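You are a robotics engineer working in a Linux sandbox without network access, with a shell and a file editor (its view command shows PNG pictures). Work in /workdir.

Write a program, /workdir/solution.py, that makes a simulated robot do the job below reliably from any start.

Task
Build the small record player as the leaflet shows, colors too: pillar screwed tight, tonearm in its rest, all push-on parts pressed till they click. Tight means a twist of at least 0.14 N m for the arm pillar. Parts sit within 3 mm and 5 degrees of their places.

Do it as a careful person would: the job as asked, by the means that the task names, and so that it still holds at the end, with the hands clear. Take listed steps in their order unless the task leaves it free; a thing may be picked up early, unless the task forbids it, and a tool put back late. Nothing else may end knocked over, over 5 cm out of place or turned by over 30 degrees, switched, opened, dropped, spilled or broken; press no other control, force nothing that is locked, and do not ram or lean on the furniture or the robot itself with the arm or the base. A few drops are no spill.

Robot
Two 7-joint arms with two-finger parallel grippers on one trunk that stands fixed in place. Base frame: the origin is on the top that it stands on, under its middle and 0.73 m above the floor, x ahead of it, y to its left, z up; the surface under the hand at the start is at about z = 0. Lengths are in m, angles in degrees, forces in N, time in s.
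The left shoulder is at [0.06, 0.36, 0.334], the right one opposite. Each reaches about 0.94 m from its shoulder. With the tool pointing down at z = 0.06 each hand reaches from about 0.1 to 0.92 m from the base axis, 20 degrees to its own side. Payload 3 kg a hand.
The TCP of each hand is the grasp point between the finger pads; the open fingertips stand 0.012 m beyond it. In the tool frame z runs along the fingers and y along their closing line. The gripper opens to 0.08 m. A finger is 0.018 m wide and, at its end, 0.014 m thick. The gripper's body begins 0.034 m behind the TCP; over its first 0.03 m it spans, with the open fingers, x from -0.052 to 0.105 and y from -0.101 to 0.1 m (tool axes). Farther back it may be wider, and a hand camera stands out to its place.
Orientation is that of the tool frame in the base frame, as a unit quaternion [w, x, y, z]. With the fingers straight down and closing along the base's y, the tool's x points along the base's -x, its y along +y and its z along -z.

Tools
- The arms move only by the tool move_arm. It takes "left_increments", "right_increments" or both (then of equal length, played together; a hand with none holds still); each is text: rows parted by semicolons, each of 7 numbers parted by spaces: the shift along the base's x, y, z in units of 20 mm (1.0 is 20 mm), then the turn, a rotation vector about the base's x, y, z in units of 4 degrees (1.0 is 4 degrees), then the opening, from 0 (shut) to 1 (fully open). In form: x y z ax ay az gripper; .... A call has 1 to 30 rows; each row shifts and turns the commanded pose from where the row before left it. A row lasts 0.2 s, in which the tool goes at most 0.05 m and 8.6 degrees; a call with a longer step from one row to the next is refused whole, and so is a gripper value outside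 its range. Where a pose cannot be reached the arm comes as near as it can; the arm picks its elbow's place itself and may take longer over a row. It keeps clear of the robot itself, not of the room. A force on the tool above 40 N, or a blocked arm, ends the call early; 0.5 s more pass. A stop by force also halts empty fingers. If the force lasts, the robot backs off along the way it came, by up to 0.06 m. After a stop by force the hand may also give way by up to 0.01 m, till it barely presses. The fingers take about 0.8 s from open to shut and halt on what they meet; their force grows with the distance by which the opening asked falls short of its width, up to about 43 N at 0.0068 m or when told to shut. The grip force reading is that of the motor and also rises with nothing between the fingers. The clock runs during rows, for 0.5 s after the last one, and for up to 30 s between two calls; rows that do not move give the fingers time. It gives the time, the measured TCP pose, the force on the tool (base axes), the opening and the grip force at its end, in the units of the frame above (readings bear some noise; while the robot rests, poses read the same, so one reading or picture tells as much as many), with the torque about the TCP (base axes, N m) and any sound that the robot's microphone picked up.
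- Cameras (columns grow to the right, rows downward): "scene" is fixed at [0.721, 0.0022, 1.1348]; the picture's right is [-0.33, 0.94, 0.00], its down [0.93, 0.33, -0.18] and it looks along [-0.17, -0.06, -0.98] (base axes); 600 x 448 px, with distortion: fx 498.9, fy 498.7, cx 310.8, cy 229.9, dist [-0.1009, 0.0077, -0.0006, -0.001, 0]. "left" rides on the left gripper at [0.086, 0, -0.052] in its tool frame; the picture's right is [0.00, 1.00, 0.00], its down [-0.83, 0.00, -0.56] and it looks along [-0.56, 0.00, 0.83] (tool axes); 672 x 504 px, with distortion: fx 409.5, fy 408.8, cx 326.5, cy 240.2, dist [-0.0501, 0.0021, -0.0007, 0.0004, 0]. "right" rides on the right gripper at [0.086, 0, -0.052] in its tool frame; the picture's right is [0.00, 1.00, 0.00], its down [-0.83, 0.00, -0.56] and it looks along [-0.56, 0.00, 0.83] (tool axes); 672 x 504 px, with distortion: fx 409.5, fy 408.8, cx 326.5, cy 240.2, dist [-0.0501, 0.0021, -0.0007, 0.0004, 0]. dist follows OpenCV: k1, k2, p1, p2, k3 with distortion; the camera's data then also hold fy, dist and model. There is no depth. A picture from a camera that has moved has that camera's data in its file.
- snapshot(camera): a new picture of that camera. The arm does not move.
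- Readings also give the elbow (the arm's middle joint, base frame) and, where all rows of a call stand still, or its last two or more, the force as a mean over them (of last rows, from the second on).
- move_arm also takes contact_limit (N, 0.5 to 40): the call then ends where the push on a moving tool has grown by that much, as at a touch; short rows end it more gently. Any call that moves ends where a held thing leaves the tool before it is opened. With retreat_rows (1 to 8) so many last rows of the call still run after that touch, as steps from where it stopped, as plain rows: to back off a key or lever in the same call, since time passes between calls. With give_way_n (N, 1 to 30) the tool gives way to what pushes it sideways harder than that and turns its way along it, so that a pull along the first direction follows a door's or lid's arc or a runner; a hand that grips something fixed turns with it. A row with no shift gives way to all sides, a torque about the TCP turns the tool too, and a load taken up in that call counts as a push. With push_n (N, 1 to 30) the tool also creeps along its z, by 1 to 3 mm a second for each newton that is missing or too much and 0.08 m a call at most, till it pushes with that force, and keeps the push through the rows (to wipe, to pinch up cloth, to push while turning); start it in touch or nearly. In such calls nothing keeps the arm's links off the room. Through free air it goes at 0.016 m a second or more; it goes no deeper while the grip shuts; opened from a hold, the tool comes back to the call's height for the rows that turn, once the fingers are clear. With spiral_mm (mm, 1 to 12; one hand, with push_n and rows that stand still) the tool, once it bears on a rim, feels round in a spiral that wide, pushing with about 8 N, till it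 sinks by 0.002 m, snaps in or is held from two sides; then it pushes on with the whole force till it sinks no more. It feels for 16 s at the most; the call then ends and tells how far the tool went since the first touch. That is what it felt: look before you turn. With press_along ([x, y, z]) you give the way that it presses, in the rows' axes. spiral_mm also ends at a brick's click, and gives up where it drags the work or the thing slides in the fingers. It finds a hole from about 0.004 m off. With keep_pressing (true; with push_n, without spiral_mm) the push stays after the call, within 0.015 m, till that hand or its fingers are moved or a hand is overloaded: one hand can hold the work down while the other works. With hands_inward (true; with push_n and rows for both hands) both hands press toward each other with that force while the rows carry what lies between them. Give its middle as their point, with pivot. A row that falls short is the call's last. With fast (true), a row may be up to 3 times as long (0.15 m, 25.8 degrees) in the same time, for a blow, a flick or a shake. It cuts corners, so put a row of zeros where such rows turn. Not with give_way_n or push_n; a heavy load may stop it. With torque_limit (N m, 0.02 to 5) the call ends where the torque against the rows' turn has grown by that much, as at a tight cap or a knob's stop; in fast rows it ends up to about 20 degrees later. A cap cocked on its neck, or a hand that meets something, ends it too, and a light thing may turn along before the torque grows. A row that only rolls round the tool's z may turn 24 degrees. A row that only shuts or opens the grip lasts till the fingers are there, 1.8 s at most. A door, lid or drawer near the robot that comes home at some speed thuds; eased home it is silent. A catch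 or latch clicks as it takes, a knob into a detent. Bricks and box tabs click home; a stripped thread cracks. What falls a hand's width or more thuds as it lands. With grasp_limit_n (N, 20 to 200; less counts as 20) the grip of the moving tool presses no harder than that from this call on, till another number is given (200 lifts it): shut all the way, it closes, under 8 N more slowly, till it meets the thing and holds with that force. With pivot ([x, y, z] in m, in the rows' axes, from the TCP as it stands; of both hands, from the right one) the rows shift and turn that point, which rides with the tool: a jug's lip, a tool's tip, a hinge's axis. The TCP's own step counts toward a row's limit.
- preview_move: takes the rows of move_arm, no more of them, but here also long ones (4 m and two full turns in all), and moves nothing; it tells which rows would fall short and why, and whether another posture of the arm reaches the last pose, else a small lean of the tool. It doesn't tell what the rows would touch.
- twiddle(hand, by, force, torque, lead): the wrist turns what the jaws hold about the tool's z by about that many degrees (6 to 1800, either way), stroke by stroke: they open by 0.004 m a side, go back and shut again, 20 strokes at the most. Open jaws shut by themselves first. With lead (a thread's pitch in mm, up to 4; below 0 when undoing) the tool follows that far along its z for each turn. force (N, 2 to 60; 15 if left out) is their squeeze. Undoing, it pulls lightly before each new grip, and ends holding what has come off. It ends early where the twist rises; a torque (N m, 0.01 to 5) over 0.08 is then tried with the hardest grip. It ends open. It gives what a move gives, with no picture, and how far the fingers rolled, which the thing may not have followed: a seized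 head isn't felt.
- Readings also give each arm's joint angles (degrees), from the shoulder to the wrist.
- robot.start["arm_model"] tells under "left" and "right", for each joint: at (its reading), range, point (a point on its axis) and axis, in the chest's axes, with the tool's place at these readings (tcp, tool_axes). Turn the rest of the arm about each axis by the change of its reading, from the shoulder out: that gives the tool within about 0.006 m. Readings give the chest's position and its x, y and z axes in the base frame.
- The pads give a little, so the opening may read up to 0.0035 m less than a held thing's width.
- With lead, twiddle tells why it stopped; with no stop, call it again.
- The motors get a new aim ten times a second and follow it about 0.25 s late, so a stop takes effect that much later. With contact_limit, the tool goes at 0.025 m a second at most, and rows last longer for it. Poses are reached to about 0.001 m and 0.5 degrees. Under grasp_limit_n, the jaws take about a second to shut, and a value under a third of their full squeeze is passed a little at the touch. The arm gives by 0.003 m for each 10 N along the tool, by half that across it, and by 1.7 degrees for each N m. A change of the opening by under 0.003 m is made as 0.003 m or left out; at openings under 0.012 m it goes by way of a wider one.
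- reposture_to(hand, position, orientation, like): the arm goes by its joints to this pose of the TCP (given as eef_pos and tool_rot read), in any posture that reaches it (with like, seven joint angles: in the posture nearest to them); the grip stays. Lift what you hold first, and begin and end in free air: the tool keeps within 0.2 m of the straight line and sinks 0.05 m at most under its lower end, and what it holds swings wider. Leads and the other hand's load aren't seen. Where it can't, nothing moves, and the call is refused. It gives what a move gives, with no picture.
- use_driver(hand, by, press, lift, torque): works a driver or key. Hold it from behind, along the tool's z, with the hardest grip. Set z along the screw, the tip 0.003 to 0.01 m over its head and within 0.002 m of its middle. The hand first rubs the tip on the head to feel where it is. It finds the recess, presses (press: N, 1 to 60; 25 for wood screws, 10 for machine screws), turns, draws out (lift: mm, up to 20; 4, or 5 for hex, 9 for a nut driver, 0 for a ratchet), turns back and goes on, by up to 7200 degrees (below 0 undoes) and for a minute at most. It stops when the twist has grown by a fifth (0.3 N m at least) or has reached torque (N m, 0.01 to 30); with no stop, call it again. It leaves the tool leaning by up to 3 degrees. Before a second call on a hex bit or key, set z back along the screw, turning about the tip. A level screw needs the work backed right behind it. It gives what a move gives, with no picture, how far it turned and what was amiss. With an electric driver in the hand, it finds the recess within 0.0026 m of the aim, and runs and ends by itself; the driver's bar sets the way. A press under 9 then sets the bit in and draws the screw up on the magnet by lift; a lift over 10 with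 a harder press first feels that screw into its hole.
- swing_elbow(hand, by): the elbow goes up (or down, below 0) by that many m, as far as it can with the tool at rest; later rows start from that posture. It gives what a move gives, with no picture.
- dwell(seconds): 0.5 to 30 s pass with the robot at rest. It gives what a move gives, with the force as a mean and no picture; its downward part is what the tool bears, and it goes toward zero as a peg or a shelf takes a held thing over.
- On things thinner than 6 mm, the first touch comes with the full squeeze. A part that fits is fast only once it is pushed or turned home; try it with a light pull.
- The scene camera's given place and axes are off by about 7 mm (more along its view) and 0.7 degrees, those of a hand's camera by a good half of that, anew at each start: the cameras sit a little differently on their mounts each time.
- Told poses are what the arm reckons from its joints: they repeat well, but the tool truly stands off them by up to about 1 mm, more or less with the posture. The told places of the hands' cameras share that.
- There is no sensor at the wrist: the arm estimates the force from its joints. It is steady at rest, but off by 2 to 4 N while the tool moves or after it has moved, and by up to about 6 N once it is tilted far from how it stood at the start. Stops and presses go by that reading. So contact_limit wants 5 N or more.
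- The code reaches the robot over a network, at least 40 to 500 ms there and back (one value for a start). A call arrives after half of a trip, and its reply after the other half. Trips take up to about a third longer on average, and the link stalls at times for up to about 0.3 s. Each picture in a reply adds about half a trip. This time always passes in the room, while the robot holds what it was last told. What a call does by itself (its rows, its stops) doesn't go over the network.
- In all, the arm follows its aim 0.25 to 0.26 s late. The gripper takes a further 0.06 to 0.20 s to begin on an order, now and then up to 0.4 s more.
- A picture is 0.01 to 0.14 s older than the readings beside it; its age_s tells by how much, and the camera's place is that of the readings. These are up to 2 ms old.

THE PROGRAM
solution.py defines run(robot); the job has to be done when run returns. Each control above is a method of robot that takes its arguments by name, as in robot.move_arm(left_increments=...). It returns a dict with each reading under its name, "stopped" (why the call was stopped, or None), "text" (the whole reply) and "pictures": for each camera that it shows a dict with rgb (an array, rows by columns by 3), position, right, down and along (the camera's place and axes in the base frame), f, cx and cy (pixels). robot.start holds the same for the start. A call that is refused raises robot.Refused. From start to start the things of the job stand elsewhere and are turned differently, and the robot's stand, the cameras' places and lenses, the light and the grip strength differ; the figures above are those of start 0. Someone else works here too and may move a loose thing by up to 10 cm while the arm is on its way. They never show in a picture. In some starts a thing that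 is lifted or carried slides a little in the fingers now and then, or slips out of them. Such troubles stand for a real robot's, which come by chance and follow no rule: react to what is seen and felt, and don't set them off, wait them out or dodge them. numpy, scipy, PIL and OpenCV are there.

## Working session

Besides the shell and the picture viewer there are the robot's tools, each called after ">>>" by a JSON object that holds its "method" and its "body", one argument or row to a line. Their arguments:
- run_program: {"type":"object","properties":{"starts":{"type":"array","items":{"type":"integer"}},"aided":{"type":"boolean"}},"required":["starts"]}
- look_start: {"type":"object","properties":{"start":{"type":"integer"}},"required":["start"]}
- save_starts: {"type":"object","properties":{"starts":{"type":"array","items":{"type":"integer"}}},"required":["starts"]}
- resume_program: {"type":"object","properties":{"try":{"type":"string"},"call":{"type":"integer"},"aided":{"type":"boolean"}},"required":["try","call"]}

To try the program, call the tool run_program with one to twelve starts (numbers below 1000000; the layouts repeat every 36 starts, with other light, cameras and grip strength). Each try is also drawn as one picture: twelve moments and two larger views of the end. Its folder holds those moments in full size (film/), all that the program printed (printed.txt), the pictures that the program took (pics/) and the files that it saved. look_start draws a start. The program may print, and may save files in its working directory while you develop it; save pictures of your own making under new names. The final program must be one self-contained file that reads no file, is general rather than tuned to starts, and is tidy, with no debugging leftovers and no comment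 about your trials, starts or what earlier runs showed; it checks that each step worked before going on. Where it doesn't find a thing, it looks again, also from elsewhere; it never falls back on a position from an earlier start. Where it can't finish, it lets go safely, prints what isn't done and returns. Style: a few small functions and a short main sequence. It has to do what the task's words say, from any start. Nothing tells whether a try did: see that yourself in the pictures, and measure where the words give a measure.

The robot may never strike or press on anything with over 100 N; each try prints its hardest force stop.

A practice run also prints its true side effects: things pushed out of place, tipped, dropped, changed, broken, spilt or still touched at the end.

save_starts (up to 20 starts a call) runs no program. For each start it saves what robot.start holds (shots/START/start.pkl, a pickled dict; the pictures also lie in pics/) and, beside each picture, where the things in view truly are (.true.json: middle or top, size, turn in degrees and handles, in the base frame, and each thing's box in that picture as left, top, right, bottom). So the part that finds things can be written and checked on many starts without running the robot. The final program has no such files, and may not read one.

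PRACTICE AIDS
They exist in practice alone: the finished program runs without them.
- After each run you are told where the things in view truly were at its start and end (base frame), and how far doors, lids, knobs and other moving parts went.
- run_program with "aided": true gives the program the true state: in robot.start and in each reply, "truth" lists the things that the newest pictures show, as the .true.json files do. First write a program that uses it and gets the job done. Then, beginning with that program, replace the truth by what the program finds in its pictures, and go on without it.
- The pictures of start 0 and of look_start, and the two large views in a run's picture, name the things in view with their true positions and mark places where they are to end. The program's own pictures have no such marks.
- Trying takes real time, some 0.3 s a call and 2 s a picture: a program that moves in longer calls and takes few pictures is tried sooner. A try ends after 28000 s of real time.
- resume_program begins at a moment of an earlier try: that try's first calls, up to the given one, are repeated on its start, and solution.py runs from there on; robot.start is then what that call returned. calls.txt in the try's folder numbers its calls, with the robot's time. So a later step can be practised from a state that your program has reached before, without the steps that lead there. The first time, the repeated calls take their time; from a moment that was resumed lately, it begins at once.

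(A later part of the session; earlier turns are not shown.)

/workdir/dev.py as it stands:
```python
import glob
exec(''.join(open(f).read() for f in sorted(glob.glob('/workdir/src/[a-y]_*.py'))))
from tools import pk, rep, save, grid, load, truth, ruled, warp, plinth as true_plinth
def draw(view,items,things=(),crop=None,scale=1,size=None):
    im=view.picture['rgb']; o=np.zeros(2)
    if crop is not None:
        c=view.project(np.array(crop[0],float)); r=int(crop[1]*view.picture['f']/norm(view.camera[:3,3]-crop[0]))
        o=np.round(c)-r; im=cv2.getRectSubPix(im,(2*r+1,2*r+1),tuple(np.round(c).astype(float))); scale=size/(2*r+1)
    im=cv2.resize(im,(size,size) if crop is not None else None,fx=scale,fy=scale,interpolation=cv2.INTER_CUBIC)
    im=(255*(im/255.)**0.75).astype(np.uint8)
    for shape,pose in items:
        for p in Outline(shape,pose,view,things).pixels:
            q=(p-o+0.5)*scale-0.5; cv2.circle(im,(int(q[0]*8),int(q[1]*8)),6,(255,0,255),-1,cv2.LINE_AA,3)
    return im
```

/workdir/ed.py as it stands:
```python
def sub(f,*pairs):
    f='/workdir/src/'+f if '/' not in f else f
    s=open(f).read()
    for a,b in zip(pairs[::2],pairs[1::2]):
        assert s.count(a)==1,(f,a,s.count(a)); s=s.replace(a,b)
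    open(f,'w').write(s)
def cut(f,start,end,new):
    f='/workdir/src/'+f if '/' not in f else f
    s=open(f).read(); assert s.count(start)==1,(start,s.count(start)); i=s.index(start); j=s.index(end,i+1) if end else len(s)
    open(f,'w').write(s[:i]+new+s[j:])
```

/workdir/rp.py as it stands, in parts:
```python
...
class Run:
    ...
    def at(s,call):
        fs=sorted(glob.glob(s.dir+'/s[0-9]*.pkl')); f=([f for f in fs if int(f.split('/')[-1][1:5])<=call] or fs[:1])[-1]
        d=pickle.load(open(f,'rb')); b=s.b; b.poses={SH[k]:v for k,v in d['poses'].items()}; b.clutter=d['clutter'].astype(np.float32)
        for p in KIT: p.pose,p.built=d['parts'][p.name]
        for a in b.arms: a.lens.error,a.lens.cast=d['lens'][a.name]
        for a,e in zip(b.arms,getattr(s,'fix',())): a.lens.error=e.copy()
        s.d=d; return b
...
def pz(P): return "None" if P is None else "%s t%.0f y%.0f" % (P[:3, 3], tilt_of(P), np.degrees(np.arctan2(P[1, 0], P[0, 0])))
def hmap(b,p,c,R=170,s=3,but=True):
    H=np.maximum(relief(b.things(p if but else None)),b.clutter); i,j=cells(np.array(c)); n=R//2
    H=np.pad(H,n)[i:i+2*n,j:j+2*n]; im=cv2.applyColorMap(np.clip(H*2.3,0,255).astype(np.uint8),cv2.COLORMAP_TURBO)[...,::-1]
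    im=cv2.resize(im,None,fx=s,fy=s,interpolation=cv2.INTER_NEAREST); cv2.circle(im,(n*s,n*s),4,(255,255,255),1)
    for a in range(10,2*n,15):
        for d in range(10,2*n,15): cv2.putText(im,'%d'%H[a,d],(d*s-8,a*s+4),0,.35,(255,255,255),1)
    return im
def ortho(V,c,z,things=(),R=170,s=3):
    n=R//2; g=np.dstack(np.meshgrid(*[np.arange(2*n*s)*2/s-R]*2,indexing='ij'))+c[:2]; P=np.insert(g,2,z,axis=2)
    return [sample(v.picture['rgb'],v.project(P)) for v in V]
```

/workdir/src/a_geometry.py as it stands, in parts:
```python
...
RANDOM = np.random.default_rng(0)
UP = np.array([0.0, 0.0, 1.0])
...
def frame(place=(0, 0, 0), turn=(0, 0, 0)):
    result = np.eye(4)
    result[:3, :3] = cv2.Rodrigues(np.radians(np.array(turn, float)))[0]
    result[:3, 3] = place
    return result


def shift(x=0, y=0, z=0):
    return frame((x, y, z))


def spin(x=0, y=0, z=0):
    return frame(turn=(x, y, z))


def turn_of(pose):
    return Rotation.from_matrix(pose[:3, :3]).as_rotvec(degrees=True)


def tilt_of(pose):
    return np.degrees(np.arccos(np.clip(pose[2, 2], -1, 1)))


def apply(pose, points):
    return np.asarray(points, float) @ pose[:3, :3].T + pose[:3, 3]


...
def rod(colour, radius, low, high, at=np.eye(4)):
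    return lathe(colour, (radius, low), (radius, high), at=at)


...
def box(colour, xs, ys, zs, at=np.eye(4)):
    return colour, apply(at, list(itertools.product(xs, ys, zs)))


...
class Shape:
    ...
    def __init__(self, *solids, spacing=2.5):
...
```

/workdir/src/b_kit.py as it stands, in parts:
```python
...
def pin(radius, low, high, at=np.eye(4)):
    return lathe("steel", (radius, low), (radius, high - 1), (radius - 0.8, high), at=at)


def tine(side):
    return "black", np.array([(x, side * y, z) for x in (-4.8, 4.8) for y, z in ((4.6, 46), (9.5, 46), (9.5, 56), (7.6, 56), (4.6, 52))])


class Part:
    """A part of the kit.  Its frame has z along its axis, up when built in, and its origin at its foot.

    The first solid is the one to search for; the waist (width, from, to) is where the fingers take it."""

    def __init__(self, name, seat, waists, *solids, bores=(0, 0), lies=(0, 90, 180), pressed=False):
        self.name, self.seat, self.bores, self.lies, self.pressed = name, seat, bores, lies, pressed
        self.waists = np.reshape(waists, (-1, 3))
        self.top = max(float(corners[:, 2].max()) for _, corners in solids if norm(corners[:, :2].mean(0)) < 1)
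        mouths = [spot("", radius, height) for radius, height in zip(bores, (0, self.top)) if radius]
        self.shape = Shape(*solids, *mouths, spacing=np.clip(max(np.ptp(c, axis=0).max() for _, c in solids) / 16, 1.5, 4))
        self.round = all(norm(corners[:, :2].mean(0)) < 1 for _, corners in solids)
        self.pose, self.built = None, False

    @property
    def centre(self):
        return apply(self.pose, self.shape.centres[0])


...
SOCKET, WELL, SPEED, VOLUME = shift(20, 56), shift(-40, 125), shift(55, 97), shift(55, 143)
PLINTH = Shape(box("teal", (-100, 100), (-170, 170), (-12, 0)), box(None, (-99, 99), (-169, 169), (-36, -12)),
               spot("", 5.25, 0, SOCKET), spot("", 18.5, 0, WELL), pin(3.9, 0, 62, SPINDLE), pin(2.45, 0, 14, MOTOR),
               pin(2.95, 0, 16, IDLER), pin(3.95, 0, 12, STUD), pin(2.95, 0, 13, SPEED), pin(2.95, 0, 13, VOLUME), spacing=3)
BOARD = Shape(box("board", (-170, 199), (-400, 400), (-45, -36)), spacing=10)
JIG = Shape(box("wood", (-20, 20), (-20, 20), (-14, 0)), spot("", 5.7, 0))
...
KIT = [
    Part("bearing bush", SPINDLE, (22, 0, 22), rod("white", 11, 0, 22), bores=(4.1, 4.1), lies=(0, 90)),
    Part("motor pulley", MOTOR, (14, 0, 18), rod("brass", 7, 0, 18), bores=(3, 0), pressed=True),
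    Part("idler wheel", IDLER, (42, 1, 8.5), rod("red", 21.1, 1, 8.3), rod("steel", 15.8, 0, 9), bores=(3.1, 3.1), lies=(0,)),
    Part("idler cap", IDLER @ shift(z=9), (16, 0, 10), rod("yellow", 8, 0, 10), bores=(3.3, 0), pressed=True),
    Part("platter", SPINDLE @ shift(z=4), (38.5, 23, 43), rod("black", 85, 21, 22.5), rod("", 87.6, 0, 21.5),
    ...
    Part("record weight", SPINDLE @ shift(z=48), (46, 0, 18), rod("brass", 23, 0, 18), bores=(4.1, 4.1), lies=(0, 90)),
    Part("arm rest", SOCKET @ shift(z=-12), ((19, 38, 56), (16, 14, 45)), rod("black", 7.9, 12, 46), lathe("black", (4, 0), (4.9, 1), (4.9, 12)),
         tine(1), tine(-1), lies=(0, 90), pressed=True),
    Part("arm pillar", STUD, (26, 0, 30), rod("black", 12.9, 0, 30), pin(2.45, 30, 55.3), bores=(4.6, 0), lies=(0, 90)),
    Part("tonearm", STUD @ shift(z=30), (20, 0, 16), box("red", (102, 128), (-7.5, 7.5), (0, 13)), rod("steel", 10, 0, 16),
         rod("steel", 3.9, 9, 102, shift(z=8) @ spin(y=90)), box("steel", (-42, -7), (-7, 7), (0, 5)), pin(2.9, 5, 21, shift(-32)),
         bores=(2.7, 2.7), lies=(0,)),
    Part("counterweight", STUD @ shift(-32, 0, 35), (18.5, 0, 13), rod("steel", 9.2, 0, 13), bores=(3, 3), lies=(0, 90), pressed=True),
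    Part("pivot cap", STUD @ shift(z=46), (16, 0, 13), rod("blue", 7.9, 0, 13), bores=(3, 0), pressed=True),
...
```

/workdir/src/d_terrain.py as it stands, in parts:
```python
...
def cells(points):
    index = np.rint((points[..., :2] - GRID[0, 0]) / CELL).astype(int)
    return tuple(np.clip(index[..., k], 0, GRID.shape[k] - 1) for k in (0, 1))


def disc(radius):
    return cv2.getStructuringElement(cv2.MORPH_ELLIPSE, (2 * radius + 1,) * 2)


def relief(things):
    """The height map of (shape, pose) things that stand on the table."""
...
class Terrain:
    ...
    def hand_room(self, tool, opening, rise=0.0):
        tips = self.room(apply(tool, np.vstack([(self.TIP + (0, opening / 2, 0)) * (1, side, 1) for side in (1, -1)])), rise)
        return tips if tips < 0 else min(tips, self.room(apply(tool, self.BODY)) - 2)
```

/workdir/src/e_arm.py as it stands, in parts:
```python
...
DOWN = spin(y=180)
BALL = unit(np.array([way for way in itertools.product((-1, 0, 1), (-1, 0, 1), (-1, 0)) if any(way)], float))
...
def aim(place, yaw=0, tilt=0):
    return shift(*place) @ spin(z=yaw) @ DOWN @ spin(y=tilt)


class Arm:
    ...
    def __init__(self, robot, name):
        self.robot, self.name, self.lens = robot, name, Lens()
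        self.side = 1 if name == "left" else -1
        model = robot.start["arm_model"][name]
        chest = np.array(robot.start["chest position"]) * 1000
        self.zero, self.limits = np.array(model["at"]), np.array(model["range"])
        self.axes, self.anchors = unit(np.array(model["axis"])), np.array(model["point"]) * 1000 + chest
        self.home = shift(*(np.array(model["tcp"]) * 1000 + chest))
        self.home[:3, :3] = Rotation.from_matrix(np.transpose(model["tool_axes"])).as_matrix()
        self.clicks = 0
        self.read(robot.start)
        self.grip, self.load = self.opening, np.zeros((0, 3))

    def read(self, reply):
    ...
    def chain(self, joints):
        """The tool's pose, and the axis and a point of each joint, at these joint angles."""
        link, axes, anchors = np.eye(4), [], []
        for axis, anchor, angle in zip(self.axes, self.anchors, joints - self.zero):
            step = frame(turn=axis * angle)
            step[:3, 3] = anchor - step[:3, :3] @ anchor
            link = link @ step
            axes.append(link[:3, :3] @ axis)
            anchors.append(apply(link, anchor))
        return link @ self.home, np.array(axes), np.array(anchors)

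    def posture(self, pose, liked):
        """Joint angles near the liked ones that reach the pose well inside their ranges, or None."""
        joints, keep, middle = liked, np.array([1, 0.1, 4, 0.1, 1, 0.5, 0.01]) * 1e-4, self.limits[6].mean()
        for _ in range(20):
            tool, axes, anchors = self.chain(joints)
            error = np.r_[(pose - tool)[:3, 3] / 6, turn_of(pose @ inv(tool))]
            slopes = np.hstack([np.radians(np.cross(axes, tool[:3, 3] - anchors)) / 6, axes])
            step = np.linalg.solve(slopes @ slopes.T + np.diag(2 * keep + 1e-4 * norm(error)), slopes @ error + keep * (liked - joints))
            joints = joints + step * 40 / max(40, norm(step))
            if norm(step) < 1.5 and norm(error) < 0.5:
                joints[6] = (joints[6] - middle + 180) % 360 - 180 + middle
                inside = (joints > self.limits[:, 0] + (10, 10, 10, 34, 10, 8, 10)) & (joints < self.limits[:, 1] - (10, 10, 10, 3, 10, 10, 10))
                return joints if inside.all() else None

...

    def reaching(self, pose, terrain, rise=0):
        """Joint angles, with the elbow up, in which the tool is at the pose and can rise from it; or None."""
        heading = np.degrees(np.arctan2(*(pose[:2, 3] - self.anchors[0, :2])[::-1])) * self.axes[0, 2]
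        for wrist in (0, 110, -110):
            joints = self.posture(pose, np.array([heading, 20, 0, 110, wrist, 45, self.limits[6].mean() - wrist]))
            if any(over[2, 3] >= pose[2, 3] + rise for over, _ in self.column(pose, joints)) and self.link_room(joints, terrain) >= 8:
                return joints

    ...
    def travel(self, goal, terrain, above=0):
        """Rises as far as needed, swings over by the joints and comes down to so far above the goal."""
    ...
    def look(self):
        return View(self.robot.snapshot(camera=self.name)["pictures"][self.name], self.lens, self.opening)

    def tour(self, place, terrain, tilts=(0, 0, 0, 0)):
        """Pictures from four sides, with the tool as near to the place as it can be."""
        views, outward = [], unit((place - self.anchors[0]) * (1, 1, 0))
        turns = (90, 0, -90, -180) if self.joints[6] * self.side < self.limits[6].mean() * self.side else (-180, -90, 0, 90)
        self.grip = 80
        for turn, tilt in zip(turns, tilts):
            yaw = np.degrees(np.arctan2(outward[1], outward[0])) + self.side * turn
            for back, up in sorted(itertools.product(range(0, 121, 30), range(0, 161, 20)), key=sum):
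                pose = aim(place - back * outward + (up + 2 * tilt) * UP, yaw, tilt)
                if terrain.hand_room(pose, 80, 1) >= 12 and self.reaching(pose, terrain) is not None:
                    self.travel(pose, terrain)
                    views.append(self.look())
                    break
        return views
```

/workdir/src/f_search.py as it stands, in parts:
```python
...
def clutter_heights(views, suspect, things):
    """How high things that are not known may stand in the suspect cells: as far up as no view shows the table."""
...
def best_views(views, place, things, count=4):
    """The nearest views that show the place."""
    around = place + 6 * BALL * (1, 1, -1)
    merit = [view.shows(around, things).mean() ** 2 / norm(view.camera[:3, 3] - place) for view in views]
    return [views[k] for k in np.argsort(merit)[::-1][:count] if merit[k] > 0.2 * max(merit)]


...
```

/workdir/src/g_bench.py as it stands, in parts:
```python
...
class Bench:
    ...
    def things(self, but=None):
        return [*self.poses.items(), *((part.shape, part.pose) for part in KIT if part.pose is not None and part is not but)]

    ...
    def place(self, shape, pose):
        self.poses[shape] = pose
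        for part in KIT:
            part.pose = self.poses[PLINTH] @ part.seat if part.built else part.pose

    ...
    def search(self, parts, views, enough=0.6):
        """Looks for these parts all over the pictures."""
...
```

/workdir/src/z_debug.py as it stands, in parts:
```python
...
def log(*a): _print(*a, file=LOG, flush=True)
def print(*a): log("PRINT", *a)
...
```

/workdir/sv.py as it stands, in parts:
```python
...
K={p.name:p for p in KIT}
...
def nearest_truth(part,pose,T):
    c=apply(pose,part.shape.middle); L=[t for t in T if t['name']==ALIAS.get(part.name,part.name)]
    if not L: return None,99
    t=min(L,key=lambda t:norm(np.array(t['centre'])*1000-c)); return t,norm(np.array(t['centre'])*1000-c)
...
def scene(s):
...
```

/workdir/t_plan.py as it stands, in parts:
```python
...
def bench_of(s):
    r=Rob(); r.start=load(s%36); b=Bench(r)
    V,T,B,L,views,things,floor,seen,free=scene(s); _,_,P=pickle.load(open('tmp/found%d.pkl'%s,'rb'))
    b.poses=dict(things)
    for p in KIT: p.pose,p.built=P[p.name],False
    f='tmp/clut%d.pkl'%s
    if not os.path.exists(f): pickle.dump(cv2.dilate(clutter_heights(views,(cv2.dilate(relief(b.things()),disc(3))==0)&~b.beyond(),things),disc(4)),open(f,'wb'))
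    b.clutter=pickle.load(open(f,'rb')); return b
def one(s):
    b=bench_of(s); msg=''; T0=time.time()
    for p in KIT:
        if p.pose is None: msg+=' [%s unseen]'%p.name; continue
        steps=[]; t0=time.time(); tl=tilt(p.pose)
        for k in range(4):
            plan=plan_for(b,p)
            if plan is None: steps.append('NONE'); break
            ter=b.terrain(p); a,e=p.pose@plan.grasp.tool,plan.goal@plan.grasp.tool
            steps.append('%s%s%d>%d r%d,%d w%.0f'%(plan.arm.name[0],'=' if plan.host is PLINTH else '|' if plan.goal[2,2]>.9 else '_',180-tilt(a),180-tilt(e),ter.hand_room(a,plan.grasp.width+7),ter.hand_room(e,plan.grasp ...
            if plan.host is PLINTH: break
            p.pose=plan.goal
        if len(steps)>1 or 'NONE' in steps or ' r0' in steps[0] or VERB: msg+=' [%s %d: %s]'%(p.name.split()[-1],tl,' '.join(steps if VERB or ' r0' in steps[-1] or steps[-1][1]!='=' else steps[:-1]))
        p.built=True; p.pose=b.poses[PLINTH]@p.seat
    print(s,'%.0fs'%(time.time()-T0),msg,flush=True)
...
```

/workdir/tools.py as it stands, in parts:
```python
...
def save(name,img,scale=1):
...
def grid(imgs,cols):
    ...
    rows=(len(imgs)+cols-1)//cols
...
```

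View /workdir/tmp/a.png

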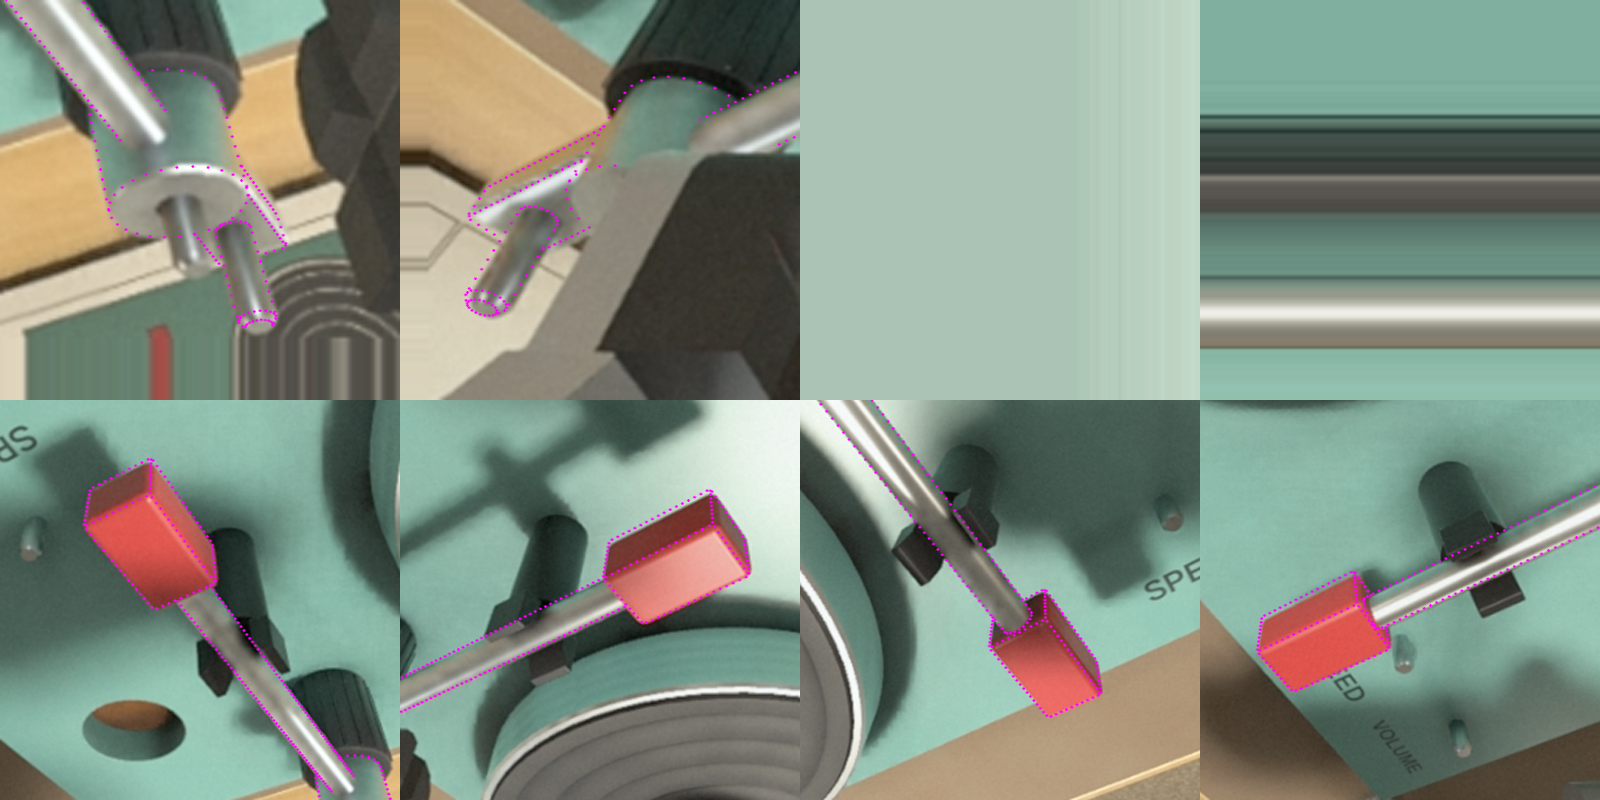

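```bash
cd /workdir && export OMP_NUM_THREADS=1 OPENBLAS_NUM_THREADS=1 && cat > t1.py <<'EOF'
from ed import *
sub('a_geometry.py','''    return Rotation.from_matrix(pose[:3, :3]).as_rotvec(degrees=True)
''','''    return np.degrees(cv2.Rodrigues(pose[:3, :3])[0].ravel())
''')
sub('b_kit.py','''    The first solid is the one to search for; the waist (width, from, to) is where the fingers take it."""
''','''    The first solid is the one to search for.  The waist (width, from, to) is where the fingers hold it to build it in,
    and the girths are where they may take it from the side."""
''','''    def __init__(self, name, seat, waists, *solids, bores=(0, 0), lies=(0, 90, 180), pressed=False):''',
'''    def __init__(self, name, seat, waist, *solids, bores=(0, 0), lies=(0, 90, 180), pressed=False, girths=None):''',
'''        self.waists = np.reshape(waists, (-1, 3))''','''        self.waist, self.girths = waist, girths or [waist]''',
'''((19, 38, 56), (16, 14, 45)), rod''','''(19, 38, 56), rod''',
'''tine(1), tine(-1), lies=(0, 90), pressed=True)''','''tine(1), tine(-1), lies=(0, 90), pressed=True, girths=[(16, 14, 45), (9.8, 1, 12)])''',
'''box("steel", (-42, -7), (-7, 7), (0, 5)), pin(2.9, 5, 21, shift(-32))''','''box("steel", (-42.5, -7), (-6, 6), (0, 6)), pin(2.9, 6, 21, shift(-32))''',
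'''shift(-32, 0, 35), (18.5, 0, 13), rod("steel", 9.2, 0, 13), bores=(3, 3), lies=(0, 90), pressed=True)''','''shift(-32, 0, 36), (18.5, 0, 13), rod("steel", 9.2, 0, 13), bores=(3.3, 3.3), lies=(0, 90))''',
'''bores=(4.6, 0), lies=(0, 90)),''','''bores=(4.6, 0), lies=(0, 90),
         girths=[(26, 0, 30), (4.9, 31, 55)]),''')
sub('e_arm.py','''        self.clicks = 0
''','''        self.twists = np.zeros((7, 4, 4))
        self.twists[:, :3, :3], self.twists[:, :3, 3] = np.cross(np.eye(3), self.axes[:, None]), np.cross(self.anchors, self.axes)
        self.clicks = 0
''')
cut('e_arm.py','        link, axes, anchors = np.eye(4)','    def posture','''        angles = np.radians(joints - self.zero)[:, None, None]
        steps = np.eye(4) + np.sin(angles) * self.twists + (1 - np.cos(angles)) * (self.twists @ self.twists)
        links = np.array(list(itertools.accumulate(steps, np.matmul)))[:, :3]
        turned = links[..., :3] @ np.dstack([self.axes, self.anchors])
        return np.vstack([links[-1] @ self.home, (0, 0, 0, 1)]), turned[..., 0], turned[..., 1] + links[..., 3]

''')
cut('e_arm.py','    def tour(',None,'''    def tour(self, place, terrain, tilts=(0, 0, 0, 0)):
        """Pictures from four sides, with the tool as near to the place and as upright as it can be."""
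        views, heading = [], self.heading(place)
        turns = (90, 0, -90, -180) if self.joints[6] * self.side < self.limits[6].mean() * self.side else (-180, -90, 0, 90)
        self.grip = 80
        for turn, tilt in zip(turns, tilts):
            for up, lean in sorted(itertools.product(range(0, 161, 20), range(-36, 37, 12)), key=lambda way: way[0] + 2 * abs(way[1])):
                pose = shift(*place) @ spin(z=heading) @ spin(y=lean) @ aim(UP * (up + 2 * tilt), self.side * turn, tilt)
                if terrain.hand_room(pose, 80, 1) >= 12 and self.reaching(pose, terrain, 20) is not None:
                    self.travel(pose, terrain)
                    views.append(self.look())
                    break
        return views
''')
sub('e_arm.py','''    def reaching(self''','''    def heading(self, place):
        return np.degrees(np.arctan2(*(place[:2] - self.anchors[0, :2])[::-1]))

    def reaching(self''','''        heading = np.degrees(np.arctan2(*(pose[:2, 3] - self.anchors[0, :2])[::-1])) * self.axes[0, 2]
''','''        heading = self.heading(pose[:3, 3]) * self.axes[0, 2]
''')
EOF
python t1.py; cat > src/h_plan.py <<'EOF'


# ---------------------------------------------------------------- choosing a grasp

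Grasp = collections.namedtuple("Grasp", "tool width worth")
Plan = collections.namedtuple("Plan", "arm grasp opening goal host")
TIPS = [(7, 0, 12), (-7, 0, 12), (9.4, 0, 9.5), (-9.4, 0, 9.5)]


def hold_length(tool, low, high):
    """How much of the part's axis, between two heights, lies between the pads of a tool given in the part's frame."""
    x, _, z = apply(inv(tool), np.arange(low + 0.25, high, 0.5)[:, None] * UP).T
    return 0.5 * ((np.abs(x) < 8.5) & (z > -6) & (z < 11)).sum()


def fits_hand(part, tool, width):
    """Whether the part keeps off the palm, and nothing wider than that meets the pads."""
    x, y, z = apply(inv(tool), part.shape.corners).T
    return z.min() > -31 and not ((np.abs(x) < 11.5) & (z < 13) & (np.abs(y) > width / 2 + 0.6)).any()


def ease(terrain, tool, width):
    """What the room round the open hand and its lean are worth."""
    room = terrain.hand_room(tool, width + 7) if tool[2, 2] < -0.15 else -2
    return 2 * np.log2(1 + room) - max(0, 125 - tilt_of(tool)) / 6 if room >= 0 else -np.inf


def top_grasps(part):
    """Grasps along the part's axis, as it is built in with."""
    width, low, high = part.waist
    tools = [shift(aside, 0, tip + 12) @ DOWN for tip in np.arange(low + 1.9, high - 5, 1.5)
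             for aside in ((0,) if part.top > 50 or not part.round else (0, -3.5, 3.5))]
    return [Grasp(spin(z=yaw) @ tool, width, hold_length(tool, low, high) / 2 - abs(tool[0, 3]) * 1.5)
            for tool in tools if fits_hand(part, tool, width) for yaw in range(0, 360, 15 if part.round else 180)]


def side_grasps(part, terrain, girth, tilt, step):
    """For each way the fingers can come at a girth, the best grasp with which the part can be set down at that tilt."""
    (width, low, high), rise, grasps = girth, part.pose[2, :3], []
    level = np.degrees(np.arctan2(rise[1], rise[0]))
    yaws = [yaw for yaw in range(0, 360, step) if abs(rise[2]) > 0.7 or abs(np.sin(np.radians(yaw))) < 0.45]
    for slant in range(-180, 180, 6):
        turn = spin(y=-tilt if slant > 0 else tilt)
        ground = apply(turn, part.shape.corners)[:, 2].min() if tilt else low
        tools = [shift(aside, 0, height) @ DOWN @ spin(y=slant) @ shift(z=-3) for aside in range(-8, 9, 2)
                 for height in np.arange(low - 5, high + 7, 2) if abs(abs(slant) - tilt) < 80]
        held = [(min(hold_length(tool, low, high), 14) / 2 + 0.05 * (tool[2, 3] - abs(tool[0, 3])), tool) for tool in tools
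                if apply(turn @ tool, TIPS)[:, 2].min() > ground + 1.6 and hold_length(tool, low, high) >= 5 and fits_hand(part, tool, width)]
        for yaw in yaws if held else ():
            turned = [Grasp(spin(z=level + yaw) @ tool, width, worth) for worth, tool in held[::1 + len(held) // 40]]
            grasps.append(max(turned, key=lambda grasp: grasp.worth + ease(terrain, part.pose @ grasp.tool, width)))
    return grasps


def end_grasps(part):
    """Grasps of a lying part from above, by its two ends."""
    up = np.degrees(np.arctan2(part.pose[2, 1], part.pose[2, 0]))
    tools = [spin(z=up + lean) @ shift(depth, aside, part.top / 2) @ spin(x=side) @ spin(y=-90)
             for depth in (5, 7, 9) for aside in (-5, 0, 5) for side in (90, -90) for lean in (-30, -15, 0, 15, 30)]
    return [Grasp(tool, part.top, 4 - norm(tool[:2, 3]) / 3) for tool in tools if 60 < tilt_of(part.pose) < 120]


def free_spots(bench, part):
    """Level places, clear of pins, holes and other things, where the part can be set down."""
    edge = part.waist[0] / 2 + 12
    rim = [(x * (100 - edge), y, 0) for x in (-1, 1) for y in range(-135, 136, 45)]
    rim += [(x, y * (170 - edge), 0) for x in (-45, 0, 45) for y in (-1, 1)]
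    spots = [*apply(bench.poses[PLINTH], [spot for spot in rim if norm(spot - WELL[:3, 3]) > 25 + edge]),
             *apply(bench.poses[BOARD], [(x, y, -36) for x in (-70, -20, 30, 80, 130) for y in (-350, -300, -250, 250, 300, 350)])]
    heights = relief(bench.things(part))
    around = np.vstack([BALL * radius for radius in np.arange(0, part.shape.reach + 14, 2)])
    return [spot for spot in spots if heights[cells(spot + around)].max() < spot[2] + 2 and norm(spot - part.centre) > 30]


def seats(bench, part):
    """Goals (pose, host, cost) on the part's seat; a loose part may be let go a little above it."""
    return [(shift(z=drop) @ bench.poses[PLINTH] @ part.seat @ spin(z=yaw), PLINTH, 3 * drop ** 0.5)
            for drop in ((0,) if part.pressed else (0, 3, 6, 9))
            for yaw in range(0, 360, 15 if part.round else 180 if part.name == "arm rest" else 360)]


def beds(bench, part, tilt, spots, terrain, grasp):
    """Goals where the part stands or lies at that tilt; where it lies, best with room for a hand to lean far over its top."""
    if part.name == "arm rest" and tilt == 0:
        return [(bench.poses[JIG] @ shift(z=-12) @ spin(z=yaw), JIG, 0) for yaw in range(0, 360, 10)]
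    level = grasp.tool[:2, 1] if abs(grasp.tool[2, 1]) < 0.5 else grasp.tool[:2, 0]
    turns = [spin(y=tilt) @ spin(z=side - np.degrees(np.arctan2(level[1], level[0]))) @ shift(*-part.shape.middle) for side in (90, -90)]
    turn = min(turns, key=lambda turn: (turn @ grasp.tool)[2, 2])
    turn = shift(z=-apply(turn, part.shape.corners)[:, 2].min()) @ turn
    return [(shift(*spot) @ spin(z=yaw) @ turn, None, 15 * (tilt == 90 and terrain.room(apply(aim(spot + UP * 8, yaw, 64), terrain.BODY)) < 8))
            for spot in RANDOM.permutation(spots)[:16] for yaw in range(0, 360, 30)]


def best_plan(bench, part, grasps, goals_of, terrain, whim):
    """The best plan that an arm can carry out, with so much of chance in the choice; or None."""
    known, plans = {}, []

    def once(tool, what, find):
        key = (tool[:3] * (50, 50, 50, 2)).round().astype(int).tobytes(), what
        known[key] = known[key] if key in known else find()
        return known[key]

    def reached(arm, tool):
        return once(tool, arm, lambda: arm.reaching(tool, terrain, 60) is not None)

    def best_for(grasp, start):
        arms, ranked = [arm for arm in bench.arms if reached(arm, start)], []
        for goal, host, cost in goals_of(grasp) if arms else ():
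            end = goal @ grasp.tool
            value = once(end, grasp.width, lambda: ease(terrain, end, grasp.width) + RANDOM.normal(0, whim)) - cost
            value -= norm(end[:2, 3] - start[:2, 3]) / 150 + norm(end[:3, :3] - start[:3, :3]) / 3
            ranked += [(value - norm([start[:3, 3], end[:3, 3]] - arm.anchors[0], axis=1).sum() / 150, Plan(arm, grasp, 0, goal, host))
                       for arm in arms if value > -np.inf]
        return next((pair for pair in sorted(ranked, key=first, reverse=True)[:40] if reached(pair[1].arm, pair[1].goal @ grasp.tool)), None)

    takings = [(grasp.worth + ease(terrain, part.pose @ grasp.tool, grasp.width) + RANDOM.normal(0, whim), grasp) for grasp in grasps]
    for taking, grasp in sorted((pair for pair in takings if pair[0] > -np.inf), key=first, reverse=True)[:250]:
        found = best_for(grasp, part.pose @ grasp.tool) if len(plans) < 40 else None
        plans += [(taking + found[0], found[1])] if found else []
    if plans:
        plan = max(plans, key=first)[1]
        spare = min(terrain.hand_room(part.pose @ plan.grasp.tool, plan.grasp.width + 7), 8)
        return plan._replace(opening=min(plan.grasp.width + 7 + spare, 80))


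def plan_to_move(bench, part, whim):
    """How to stand the part up or, failing that, to lay it down where it is easier to take."""
    terrain, spots, tilt_now = bench.terrain(part), free_spots(bench, part), tilt_of(part.pose)
    tilts = [tilt for tilt in (0, 90, 180) if tilt < tilt_now + 45]
    for (girth, step), tilt in itertools.product([(part.girths[0], 20)] + [(girth, 5) for girth in part.girths], tilts):
        grasps = side_grasps(part, terrain, girth, tilt, step) + (end_grasps(part) if tilt == 90 else [])
        plan = best_plan(bench, part, grasps, lambda grasp: beds(bench, part, tilt, spots, terrain, grasp), terrain, whim)
        if plan:
            return plan


def plan_to_seat(bench, part, whim):
    goals = seats(bench, part)
    return best_plan(bench, part, top_grasps(part), lambda grasp: goals, bench.terrain(part), whim)


def plan_for(bench, part, whim=0):
    return plan_to_seat(bench, part, whim) or plan_to_move(bench, part, whim)
EOF
sed -i "s/'|' if plan.goal\[2,2\]>.9 else '_'/'|' if plan.goal[2,2]>.9 else '_' if plan.goal[2,2]>-.9 else 'v'/; s/range(4):/range(5):/" t_plan.py
timeout 560 python t_plan.py 37 38 40 44 42 36
```

```text
37 32s  [pulley 162: r_11>78 r0,2 w2 l|24>65 r12,12 w6] [platter 4: r|28>29 r22,22 w9] [rest 109: l_1>18 r6,4 w6 l|54>36 r12,12 w7] [pillar 89: r_20>0 r8,12 w4 r|41>48 r12,22 w8]
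38 34s  [pulley 89: r|17>71 r2,6 w7] [rest 89: l_0>0 r6,12 w2 l|42>47 r12,22 w7] [pillar 90: r_5>6 r12,12 w8 l|42>48 r12,22 w7] [speaker 62: l_39>11 r6,22 w7 l|36>54 r12,12 w5]
44 21s  [pulley 89: r_0>0 r0,22 w1 l|54>36 r12,22 w6] [rest 89: l_15>0 r2,22 w1 l|36>54 r12,12 w8] [pillar 89: l|23>77 r12,6 w4]
40 31s  [pulley 90: r|18>71 r12,6 w7] [cap 164: rv26>11 r0,22 w3 rv0>0 r22,22 w3 rv0>0 r22,22 w3 rv35>35 r22,22 w4 rv35>35 r22,22 w4] [rest 89: l|47>41 r2,6 w5] [pillar 89: l|41>48 r12,12 w8]
42 17s  [pulley 89: r|17>72 r6,12 w6] [rest 89: l|29>60 r12,12 w7] [pillar 89: l|29>59 r12,8 w8]
36 25s  [pulley 90: r_17>17 r22,22 w7 r|36>54 r22,22 w5] [cap 0: r|18>18 r0,22 w4] [rest 89: l_15>0 r0,4 w1 l|36>53 r14,12 w7] [pillar 89: r|41>48 r6,12 w8]
```

```bash
cd /workdir && export OMP_NUM_THREADS=1 OPENBLAS_NUM_THREADS=1 && cat > t2.py <<'EOF'
from t_plan import *
b=bench_of(40); p=K['idler cap']
for q in KIT[:KIT.index(p)]: q.built,q.pose=True,b.poses[PLINTH]@q.seat
p.pose=shift(560,-300,19.3)@spin(x=180); ter=b.terrain(p); spots=free_spots(b,p); print(len(spots))
G=side_grasps(p,ter,p.girths[0],90,20); print(len(G))
import collections
C=collections.defaultdict(list)
for g in G:
    a=p.pose@g.tool; e=ease(ter,a,16)
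    if e>-99: C[round(180-tilt(a))].append((round(g.worth,1),round(e,1),sum(ease(ter,goal@g.tool,16)>-99 for goal,_,_ in beds(b,p,90,spots,ter,g))))
for k in sorted(C): print(k,C[k][:6])
EOF
python t2.py | sed 's/np.float64//g'
```

```text
30
972
```

```bash
cd /workdir && export OMP_NUM_THREADS=1 OPENBLAS_NUM_THREADS=1 && cat > t1.py <<'EOF'
from ed import *
sub('h_plan.py','''for height in np.arange(low - 5, high + 7, 2) if abs(abs(slant) - tilt) < 80]''','''for height in np.linspace(low - 5, high + 6, 20) if abs(abs(slant) - tilt) < 80]''',
'''                if apply(turn @ tool, TIPS)[:, 2].min() > ground + 1.6 and hold_length(tool, low, high) >= 5 and fits_hand(part, tool, width)]''',
'''                if apply(turn @ tool, TIPS)[:, 2].min() > ground + 1.6 and hold_length(tool, low, high) >= min(5, (high - low) * 0.35)
                and fits_hand(part, tool, width)]''')
EOF
python t1.py; python t2.py | sed 's/np.float64//g'; timeout 540 python t_plan.py 40 39 41 43 $(seq 45 66) 68 69 70 71 > tmp/plan.txt 2>&1; sort -n tmp/plan.txt | cut -c1-330
```

```text
30
972
12 [((1.8), (0.0), 0), ((1.9), (4.6), 0), ((1.8), (7.4), 0), ((1.9), (7.8), 0), ((1.8), (7.8), 0), ((1.8), (6.3), 0)]
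18 [((1.1), (4.6), 0), ((1.1), (6.3), 0), ((1.1), (7.8), 0), ((1.1), (6.3), 0), ((1.1), (4.6), 0), ((1.1), (4.6), 0)]
24 [((1.1), (4.6), 0), ((1.1), (6.3), 0), ((1.1), (7.8), 0), ((1.1), (6.3), 0), ((1.1), (4.6), 0), ((1.1), (4.6), 0)]
39 23s  [pulley 89: r|11>77 r0,6 w7] [rest 87: l_15>0 r8,4 w1 l|36>54 r14,12 w8] [pillar 89: l_0>0 r8,8 w1 l|47>42 r8,22 w8]
40 25s  [pulley 90: r|18>71 r12,6 w6] [cap 164: rv20>6 r0,22 w3 r_65>24 r0,12 w1 l|18>71 r22,6 w4] [rest 89: l|47>41 r2,2 w5] [pillar 89: l|41>48 r12,12 w8]
41 18s  [pulley 89: r|41>48 r0,2 w4] [rest 90: l_15>0 r4,14 w1 l|54>36 r12,12 w7] [pillar 90: l|18>71 r0,6 w8]
43 26s  [pulley 90: r_6>6 r22,22 w7 r|53>36 r22,22 w5] [rest 90: l_11>11 r6,6 w6 l|42>48 r12,22 w7] [pillar 90: l|12>77 r6,6 w8]
45 20s  [pulley 89: r_18>18 r6,12 w6 r|54>36 r22,22 w5] [rest 89: l|47>42 r2,2 w7] [pillar 90: l|23>77 r2,2 w4]
46 18s  [pulley 90: r|30>59 r0,22 w5] [rest 90: l_30>0 r12,22 w1 l|54>35 r12,12 w7] [pillar 89: l|29>59 r2,12 w8]
47 20s  [pulley 89: l|53>36 r2,22 w5] [rest 90: l_12>12 r12,12 w8 l|54>36 r8,12 w7] [pillar 89: l|23>77 r0,6 w3]
48 29s  [bush 20: r|21>42 r12,22 w8] [pulley 89: r_30>0 r22,22 w1 r|54>36 r14,22 w5] [rest 87: l_30>0 r2,22 w1 l|54>35 r12,12 w7] [pillar 90: l|30>59 r12,22 w8] [speaker 0: l|42>41 r12,22 w5]
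49 20s  [pulley 71: NONE] [rest 90: l|48>42 r2,6 w7] [pillar 89: l|41>48 r12,12 w8] [knob 90: l|24>65 r6,4 w7]
50 32s  [bush 21: r|26>48 r12,22 w8] [pulley 90: r|12>77 r12,6 w7] [rest 90: l_30>0 r4,22 w1 l|54>35 r12,12 w7] [pillar 89: l_6>6 r12,6 w7 l|36>54 r12,22 w8]
51 21s  [pulley 89: l|11>77 r0,6 w7] [rest 89: l|23>66 r12,6 w9] [pillar 89: l_0>0 r12,12 w8 l|36>54 r12,22 w8]
52 25s  [pulley 89: r_6>5 r8,22 w7 r|53>36 r12,22 w5] [rest 90: l|24>65 r12,12 w8] [pillar 90: l|42>48 r6,6 w8] [tonearm 0: l|12>12 r14,22 w7]
53 19s  [pulley 89: r|11>77 r22,6 w7] [rest 90: l_29>29 r2,2 w6 l|41>47 r12,22 w7] [pillar 90: l|42>48 r2,12 w8]
54 21s  [pulley 89: r_0>0 r4,22 w1 r|54>36 r22,22 w5] [rest 90: l|48>42 r2,2 w7] [pillar 89: l|11>77 r0,12 w6] [counterweight 90: l_6>6 r4,22 w4 l|48>42 r22,12 w4]
55 16s  [pulley 90: r|12>77 r12,6 w7] [rest 70: l|24>53 r6,12 w7] [pillar 89: l|29>59 r6,22 w8] [tonearm 0: l=0>0 r0,8 w2]
56 13s  [pulley 89: r|11>77 r0,6 w7] [rest 89: l|23>66 r0,6 w5] [pillar 90: l|30>59 r12,22 w8]
57 22s  [pulley 89: r|41>48 r2,2 w4] [rest 74: l|20>65 r8,6 w8] [pillar 90: l|23>77 r2,0 w4] [tonearm 0: r|11>12 r2,22 w6] [speaker 28: l|25>54 r6,12 w4]
58 21s  [pulley 90: r|12>77 r0,2 w3] [rest 90: l|30>59 r6,12 w7] [pillar 90: l|30>59 r12,22 w8] [tonearm 0: l|5>6 r12,22 w7] [cap 0: r|30>29 r12,22 w4]
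59 20s  [pulley 89: r|17>71 r12,12 w6] [rest 90: l|24>66 r12,2 w8] [pillar 89: l_29>30 r12,8 w8 l|48>42 r8,22 w8]
60 18s  [pulley 89: NONE] [rest 90: l|48>41 r6,6 w5] [pillar 89: l|29>59 r0,22 w6]
61 13s  [pulley 89: r|23>65 r12,12 w3] [rest 89: l|47>42 r0,2 w7] [pillar 90: l|42>48 r2,6 w8]
62 23s  [pulley 90: NONE] [rest 89: l_30>0 r8,22 w1 l|54>35 r12,12 w7] [pillar 90: l|36>54 r0,0 w4]
63 29s  [pulley 90: r_11>11 r4,22 w7 r|36>54 r12,14 w5] [cap 36: r|22>54 r8,12 w3] [rest 90: l_15>0 r8,12 w1 l|42>47 r12,22 w7] [pillar 90: l|23>77 r2,0 w4] [tonearm 0: l|11>11 r22,22 w5]
64 22s  [pulley 76: r_13>0 r2,22 w1 r|36>54 r22,22 w5] [rest 89: l|23>65 r12,6 w9] [pillar 89: l_20>0 r8,12 w4 l|48>42 r12,22 w8]
65 21s  [pulley 90: l|12>77 r0,6 w7] [cap 41: r|24>65 r0,12 w4] [rest 72: l|18>53 r12,12 w5] [pillar 89: l_6>6 r12,4 w7 l|48>42 r8,22 w8]
66 15s  [pulley 89: r|17>71 r2,12 w6] [rest 87: l_15>0 r0,22 w1 l|36>54 r12,12 w8] [pillar 89: l|41>48 r2,8 w6]
68 18s  [pulley 89: r|11>77 r0,2 w3] [rest 86: NONE] [pillar 89: l|23>65 r12,8 w8]
69 21s  [pulley 89: r|23>65 r2,12 w3] [rest 87: l_14>12 r4,12 w8 l|24>66 r12,12 w9] [pillar 89: r_17>17 r12,12 w8 r|30>59 r12,12 w8] [counterweight 0: l=0>0 r0,8 w4]
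70 22s  [pulley 89: r|47>42 r2,12 w4] [weight 17: r|18>35 r12,22 w7] [rest 90: l_23>24 r12,14 w8 l|42>48 r12,12 w7] [pillar 90: r|18>71 r6,12 w8]
71 15s  [pulley 57: r|33>24 r4,22 w4] [rest 90: l|24>65 r2,6 w5] [pillar 89: l|41>48 r6,12 w8]
```

```bash
cd /workdir && export OMP_NUM_THREADS=1 OPENBLAS_NUM_THREADS=1 && rm -f tmp/*.png
cat > t2.py <<'EOF'
from t_plan import *
from rp import hmap,ortho,pz
ims=[]
for s,name in ((49,'motor pulley'),(60,'motor pulley'),(62,'motor pulley'),(68,'arm rest')):
    b=bench_of(s); p=K[name]; V,T,B,L,views,*_=scene(s)
    for q in KIT[:KIT.index(p)]: q.built,q.pose=True,b.poses[PLINTH]@q.seat
    print(s,name,pz(p.pose),p.pose[:3,2],'plinth',b.poses[PLINTH][:3,3],nearest_truth(p,p.pose,T)[0]['tilt'])
    vs=best_views(views,p.centre,list(b.poses.items()))
    ims+=[hmap(b,p,p.centre,130,3)]+ortho(vs[:2],p.centre,8,R=130,s=3)
save('a.png',grid(ims,3))
EOF
python t2.py
```

```text
49 motor pulley [ 459.99 -403.3     5.54] t72 y-136 [-0.48 -0.82  0.31] plinth [515.64  -0.2   44.75] 100
60 motor pulley [ 599.3  -373.66    7.42] t90 y33 [0.71 0.71 0.  ] plinth [565.93  50.88  44.3 ] 90
62 motor pulley [ 650.49 -433.04    7.86] t90 y-82 [-0.99 -0.14 -0.  ] plinth [515.38   0.67  44.6 ] 90
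68 arm rest [412.22 341.7    7.57] t87 y-46 [-0.68 -0.73  0.05] plinth [ 515.53 -100.93   45.94] 87
```

View /workdir/tmp/a.png

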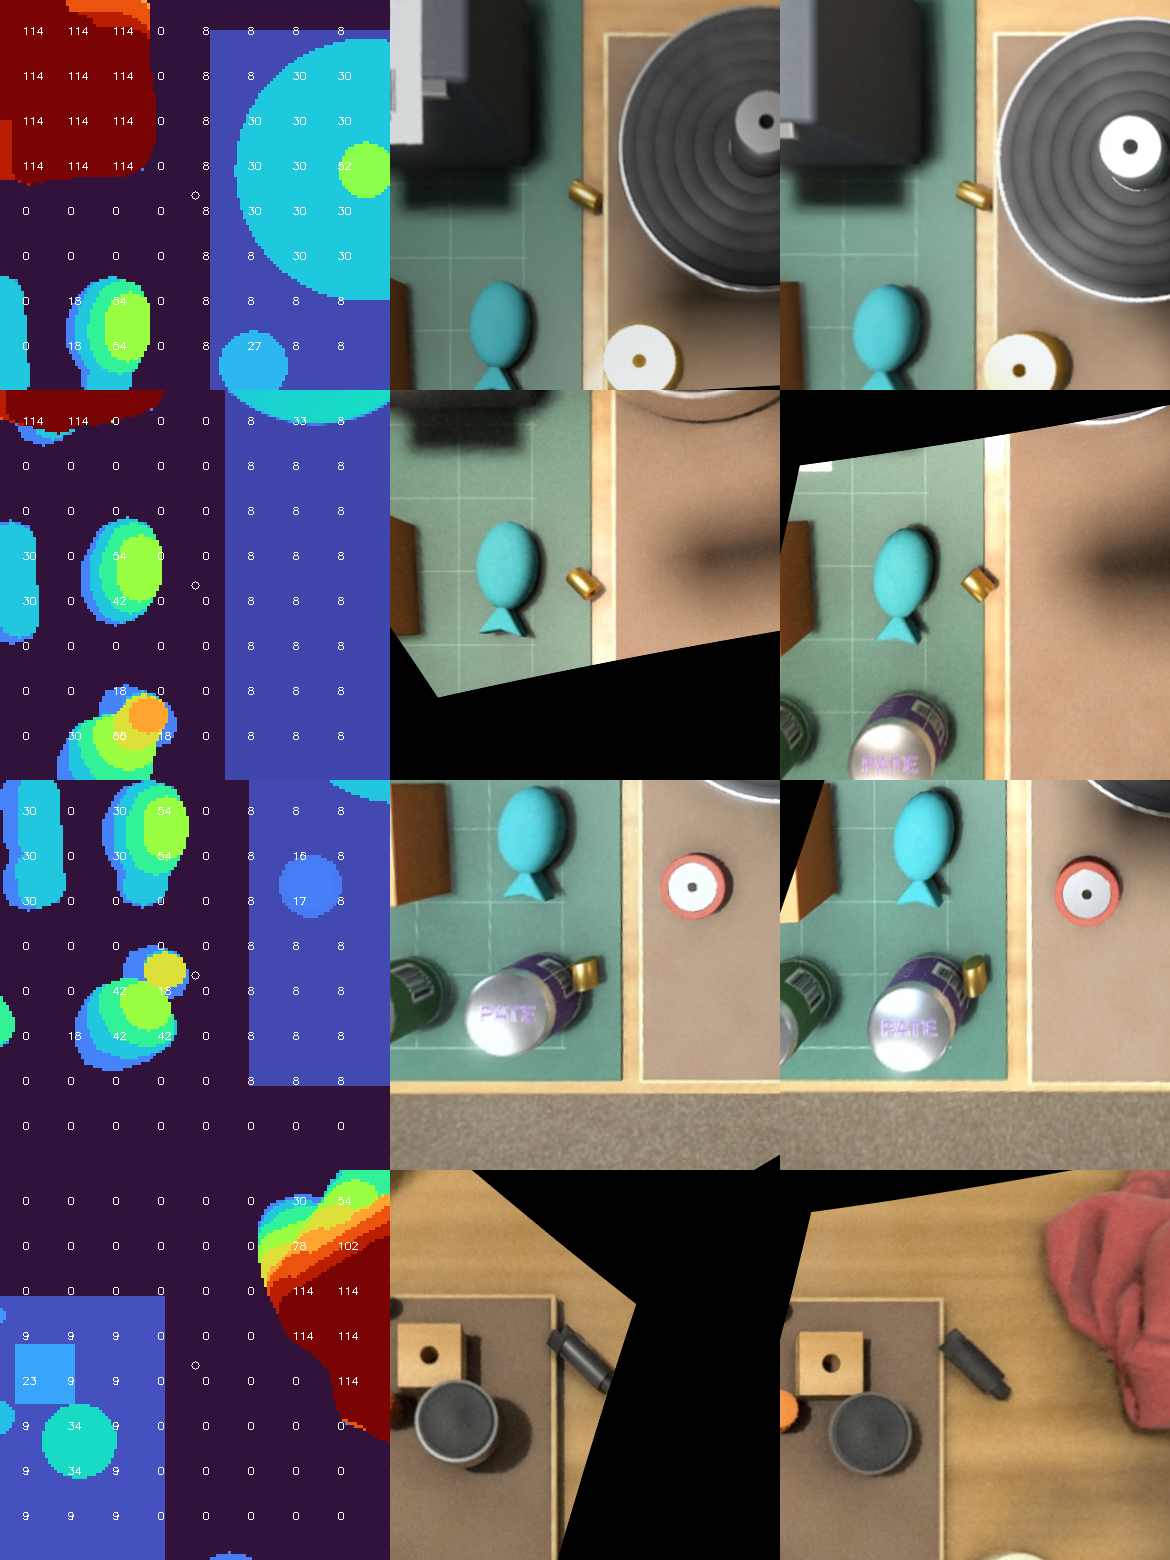

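```bash
cd /workdir && export OMP_NUM_THREADS=1 OPENBLAS_NUM_THREADS=1 && rm -f tmp/*.png; grep -A3 "==== idler cap" runs/014_start76/log.txt | cut -c1-150; grep -A2 "==== arm rest" runs/014_start82/log.txt | cut -c1-150; cat > t2.py <<'EOF'
from rp import *
import re
ims=[]
for run,name in (('014_start76','idler cap'),('014_start82','arm rest')):
    R=Run(run); t=open(R.dir+'/log.txt').read(); ns=eval(re.search(r'==== %s.*?tour (\[.*?\])'%name,t,re.S).group(1))
    b=R.at(ns[-1]+1); p=K[name]; V=R.views(*ns); ims.append(hmap(b,p,p.centre,170,2.5 and 3))
    t0=time.time()
    fine=cv2.dilate(clutter_heights(V,cv2.erode(b.clutter,disc(4))>0,b.things()),disc(3)); print(time.time()-t0)
    b.clutter=np.minimum(b.clutter,fine); ims.append(hmap(b,p,p.centre,170,3)); ims.append(grid([cv2.resize(v.picture['rgb'],(340,255)) for v in V],2))
save('a.png',grid(ims,3),.8)
EOF
python t2.py
```

```text
==== idler cap #186 wall 1218
tour [190, 193, 196, 199] (0s)
locate fit 1.27 [ 444.1 -410.    11.2] t180 y45 TRUE d[-0.1 -1.  -0.2] t169 y-18.0 (2s)
plan_for NONE (4s)
==== arm rest #372 wall 1892
tour [377, 379, 381, 383] (1s)
locate fit 1.14 [398.1 412.8  16.9] t90 y118 TRUE d[-0.5  0.5  0.2] t90 y-62.0 (4s)
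0.7337255477905273
0.3079211711883545
```

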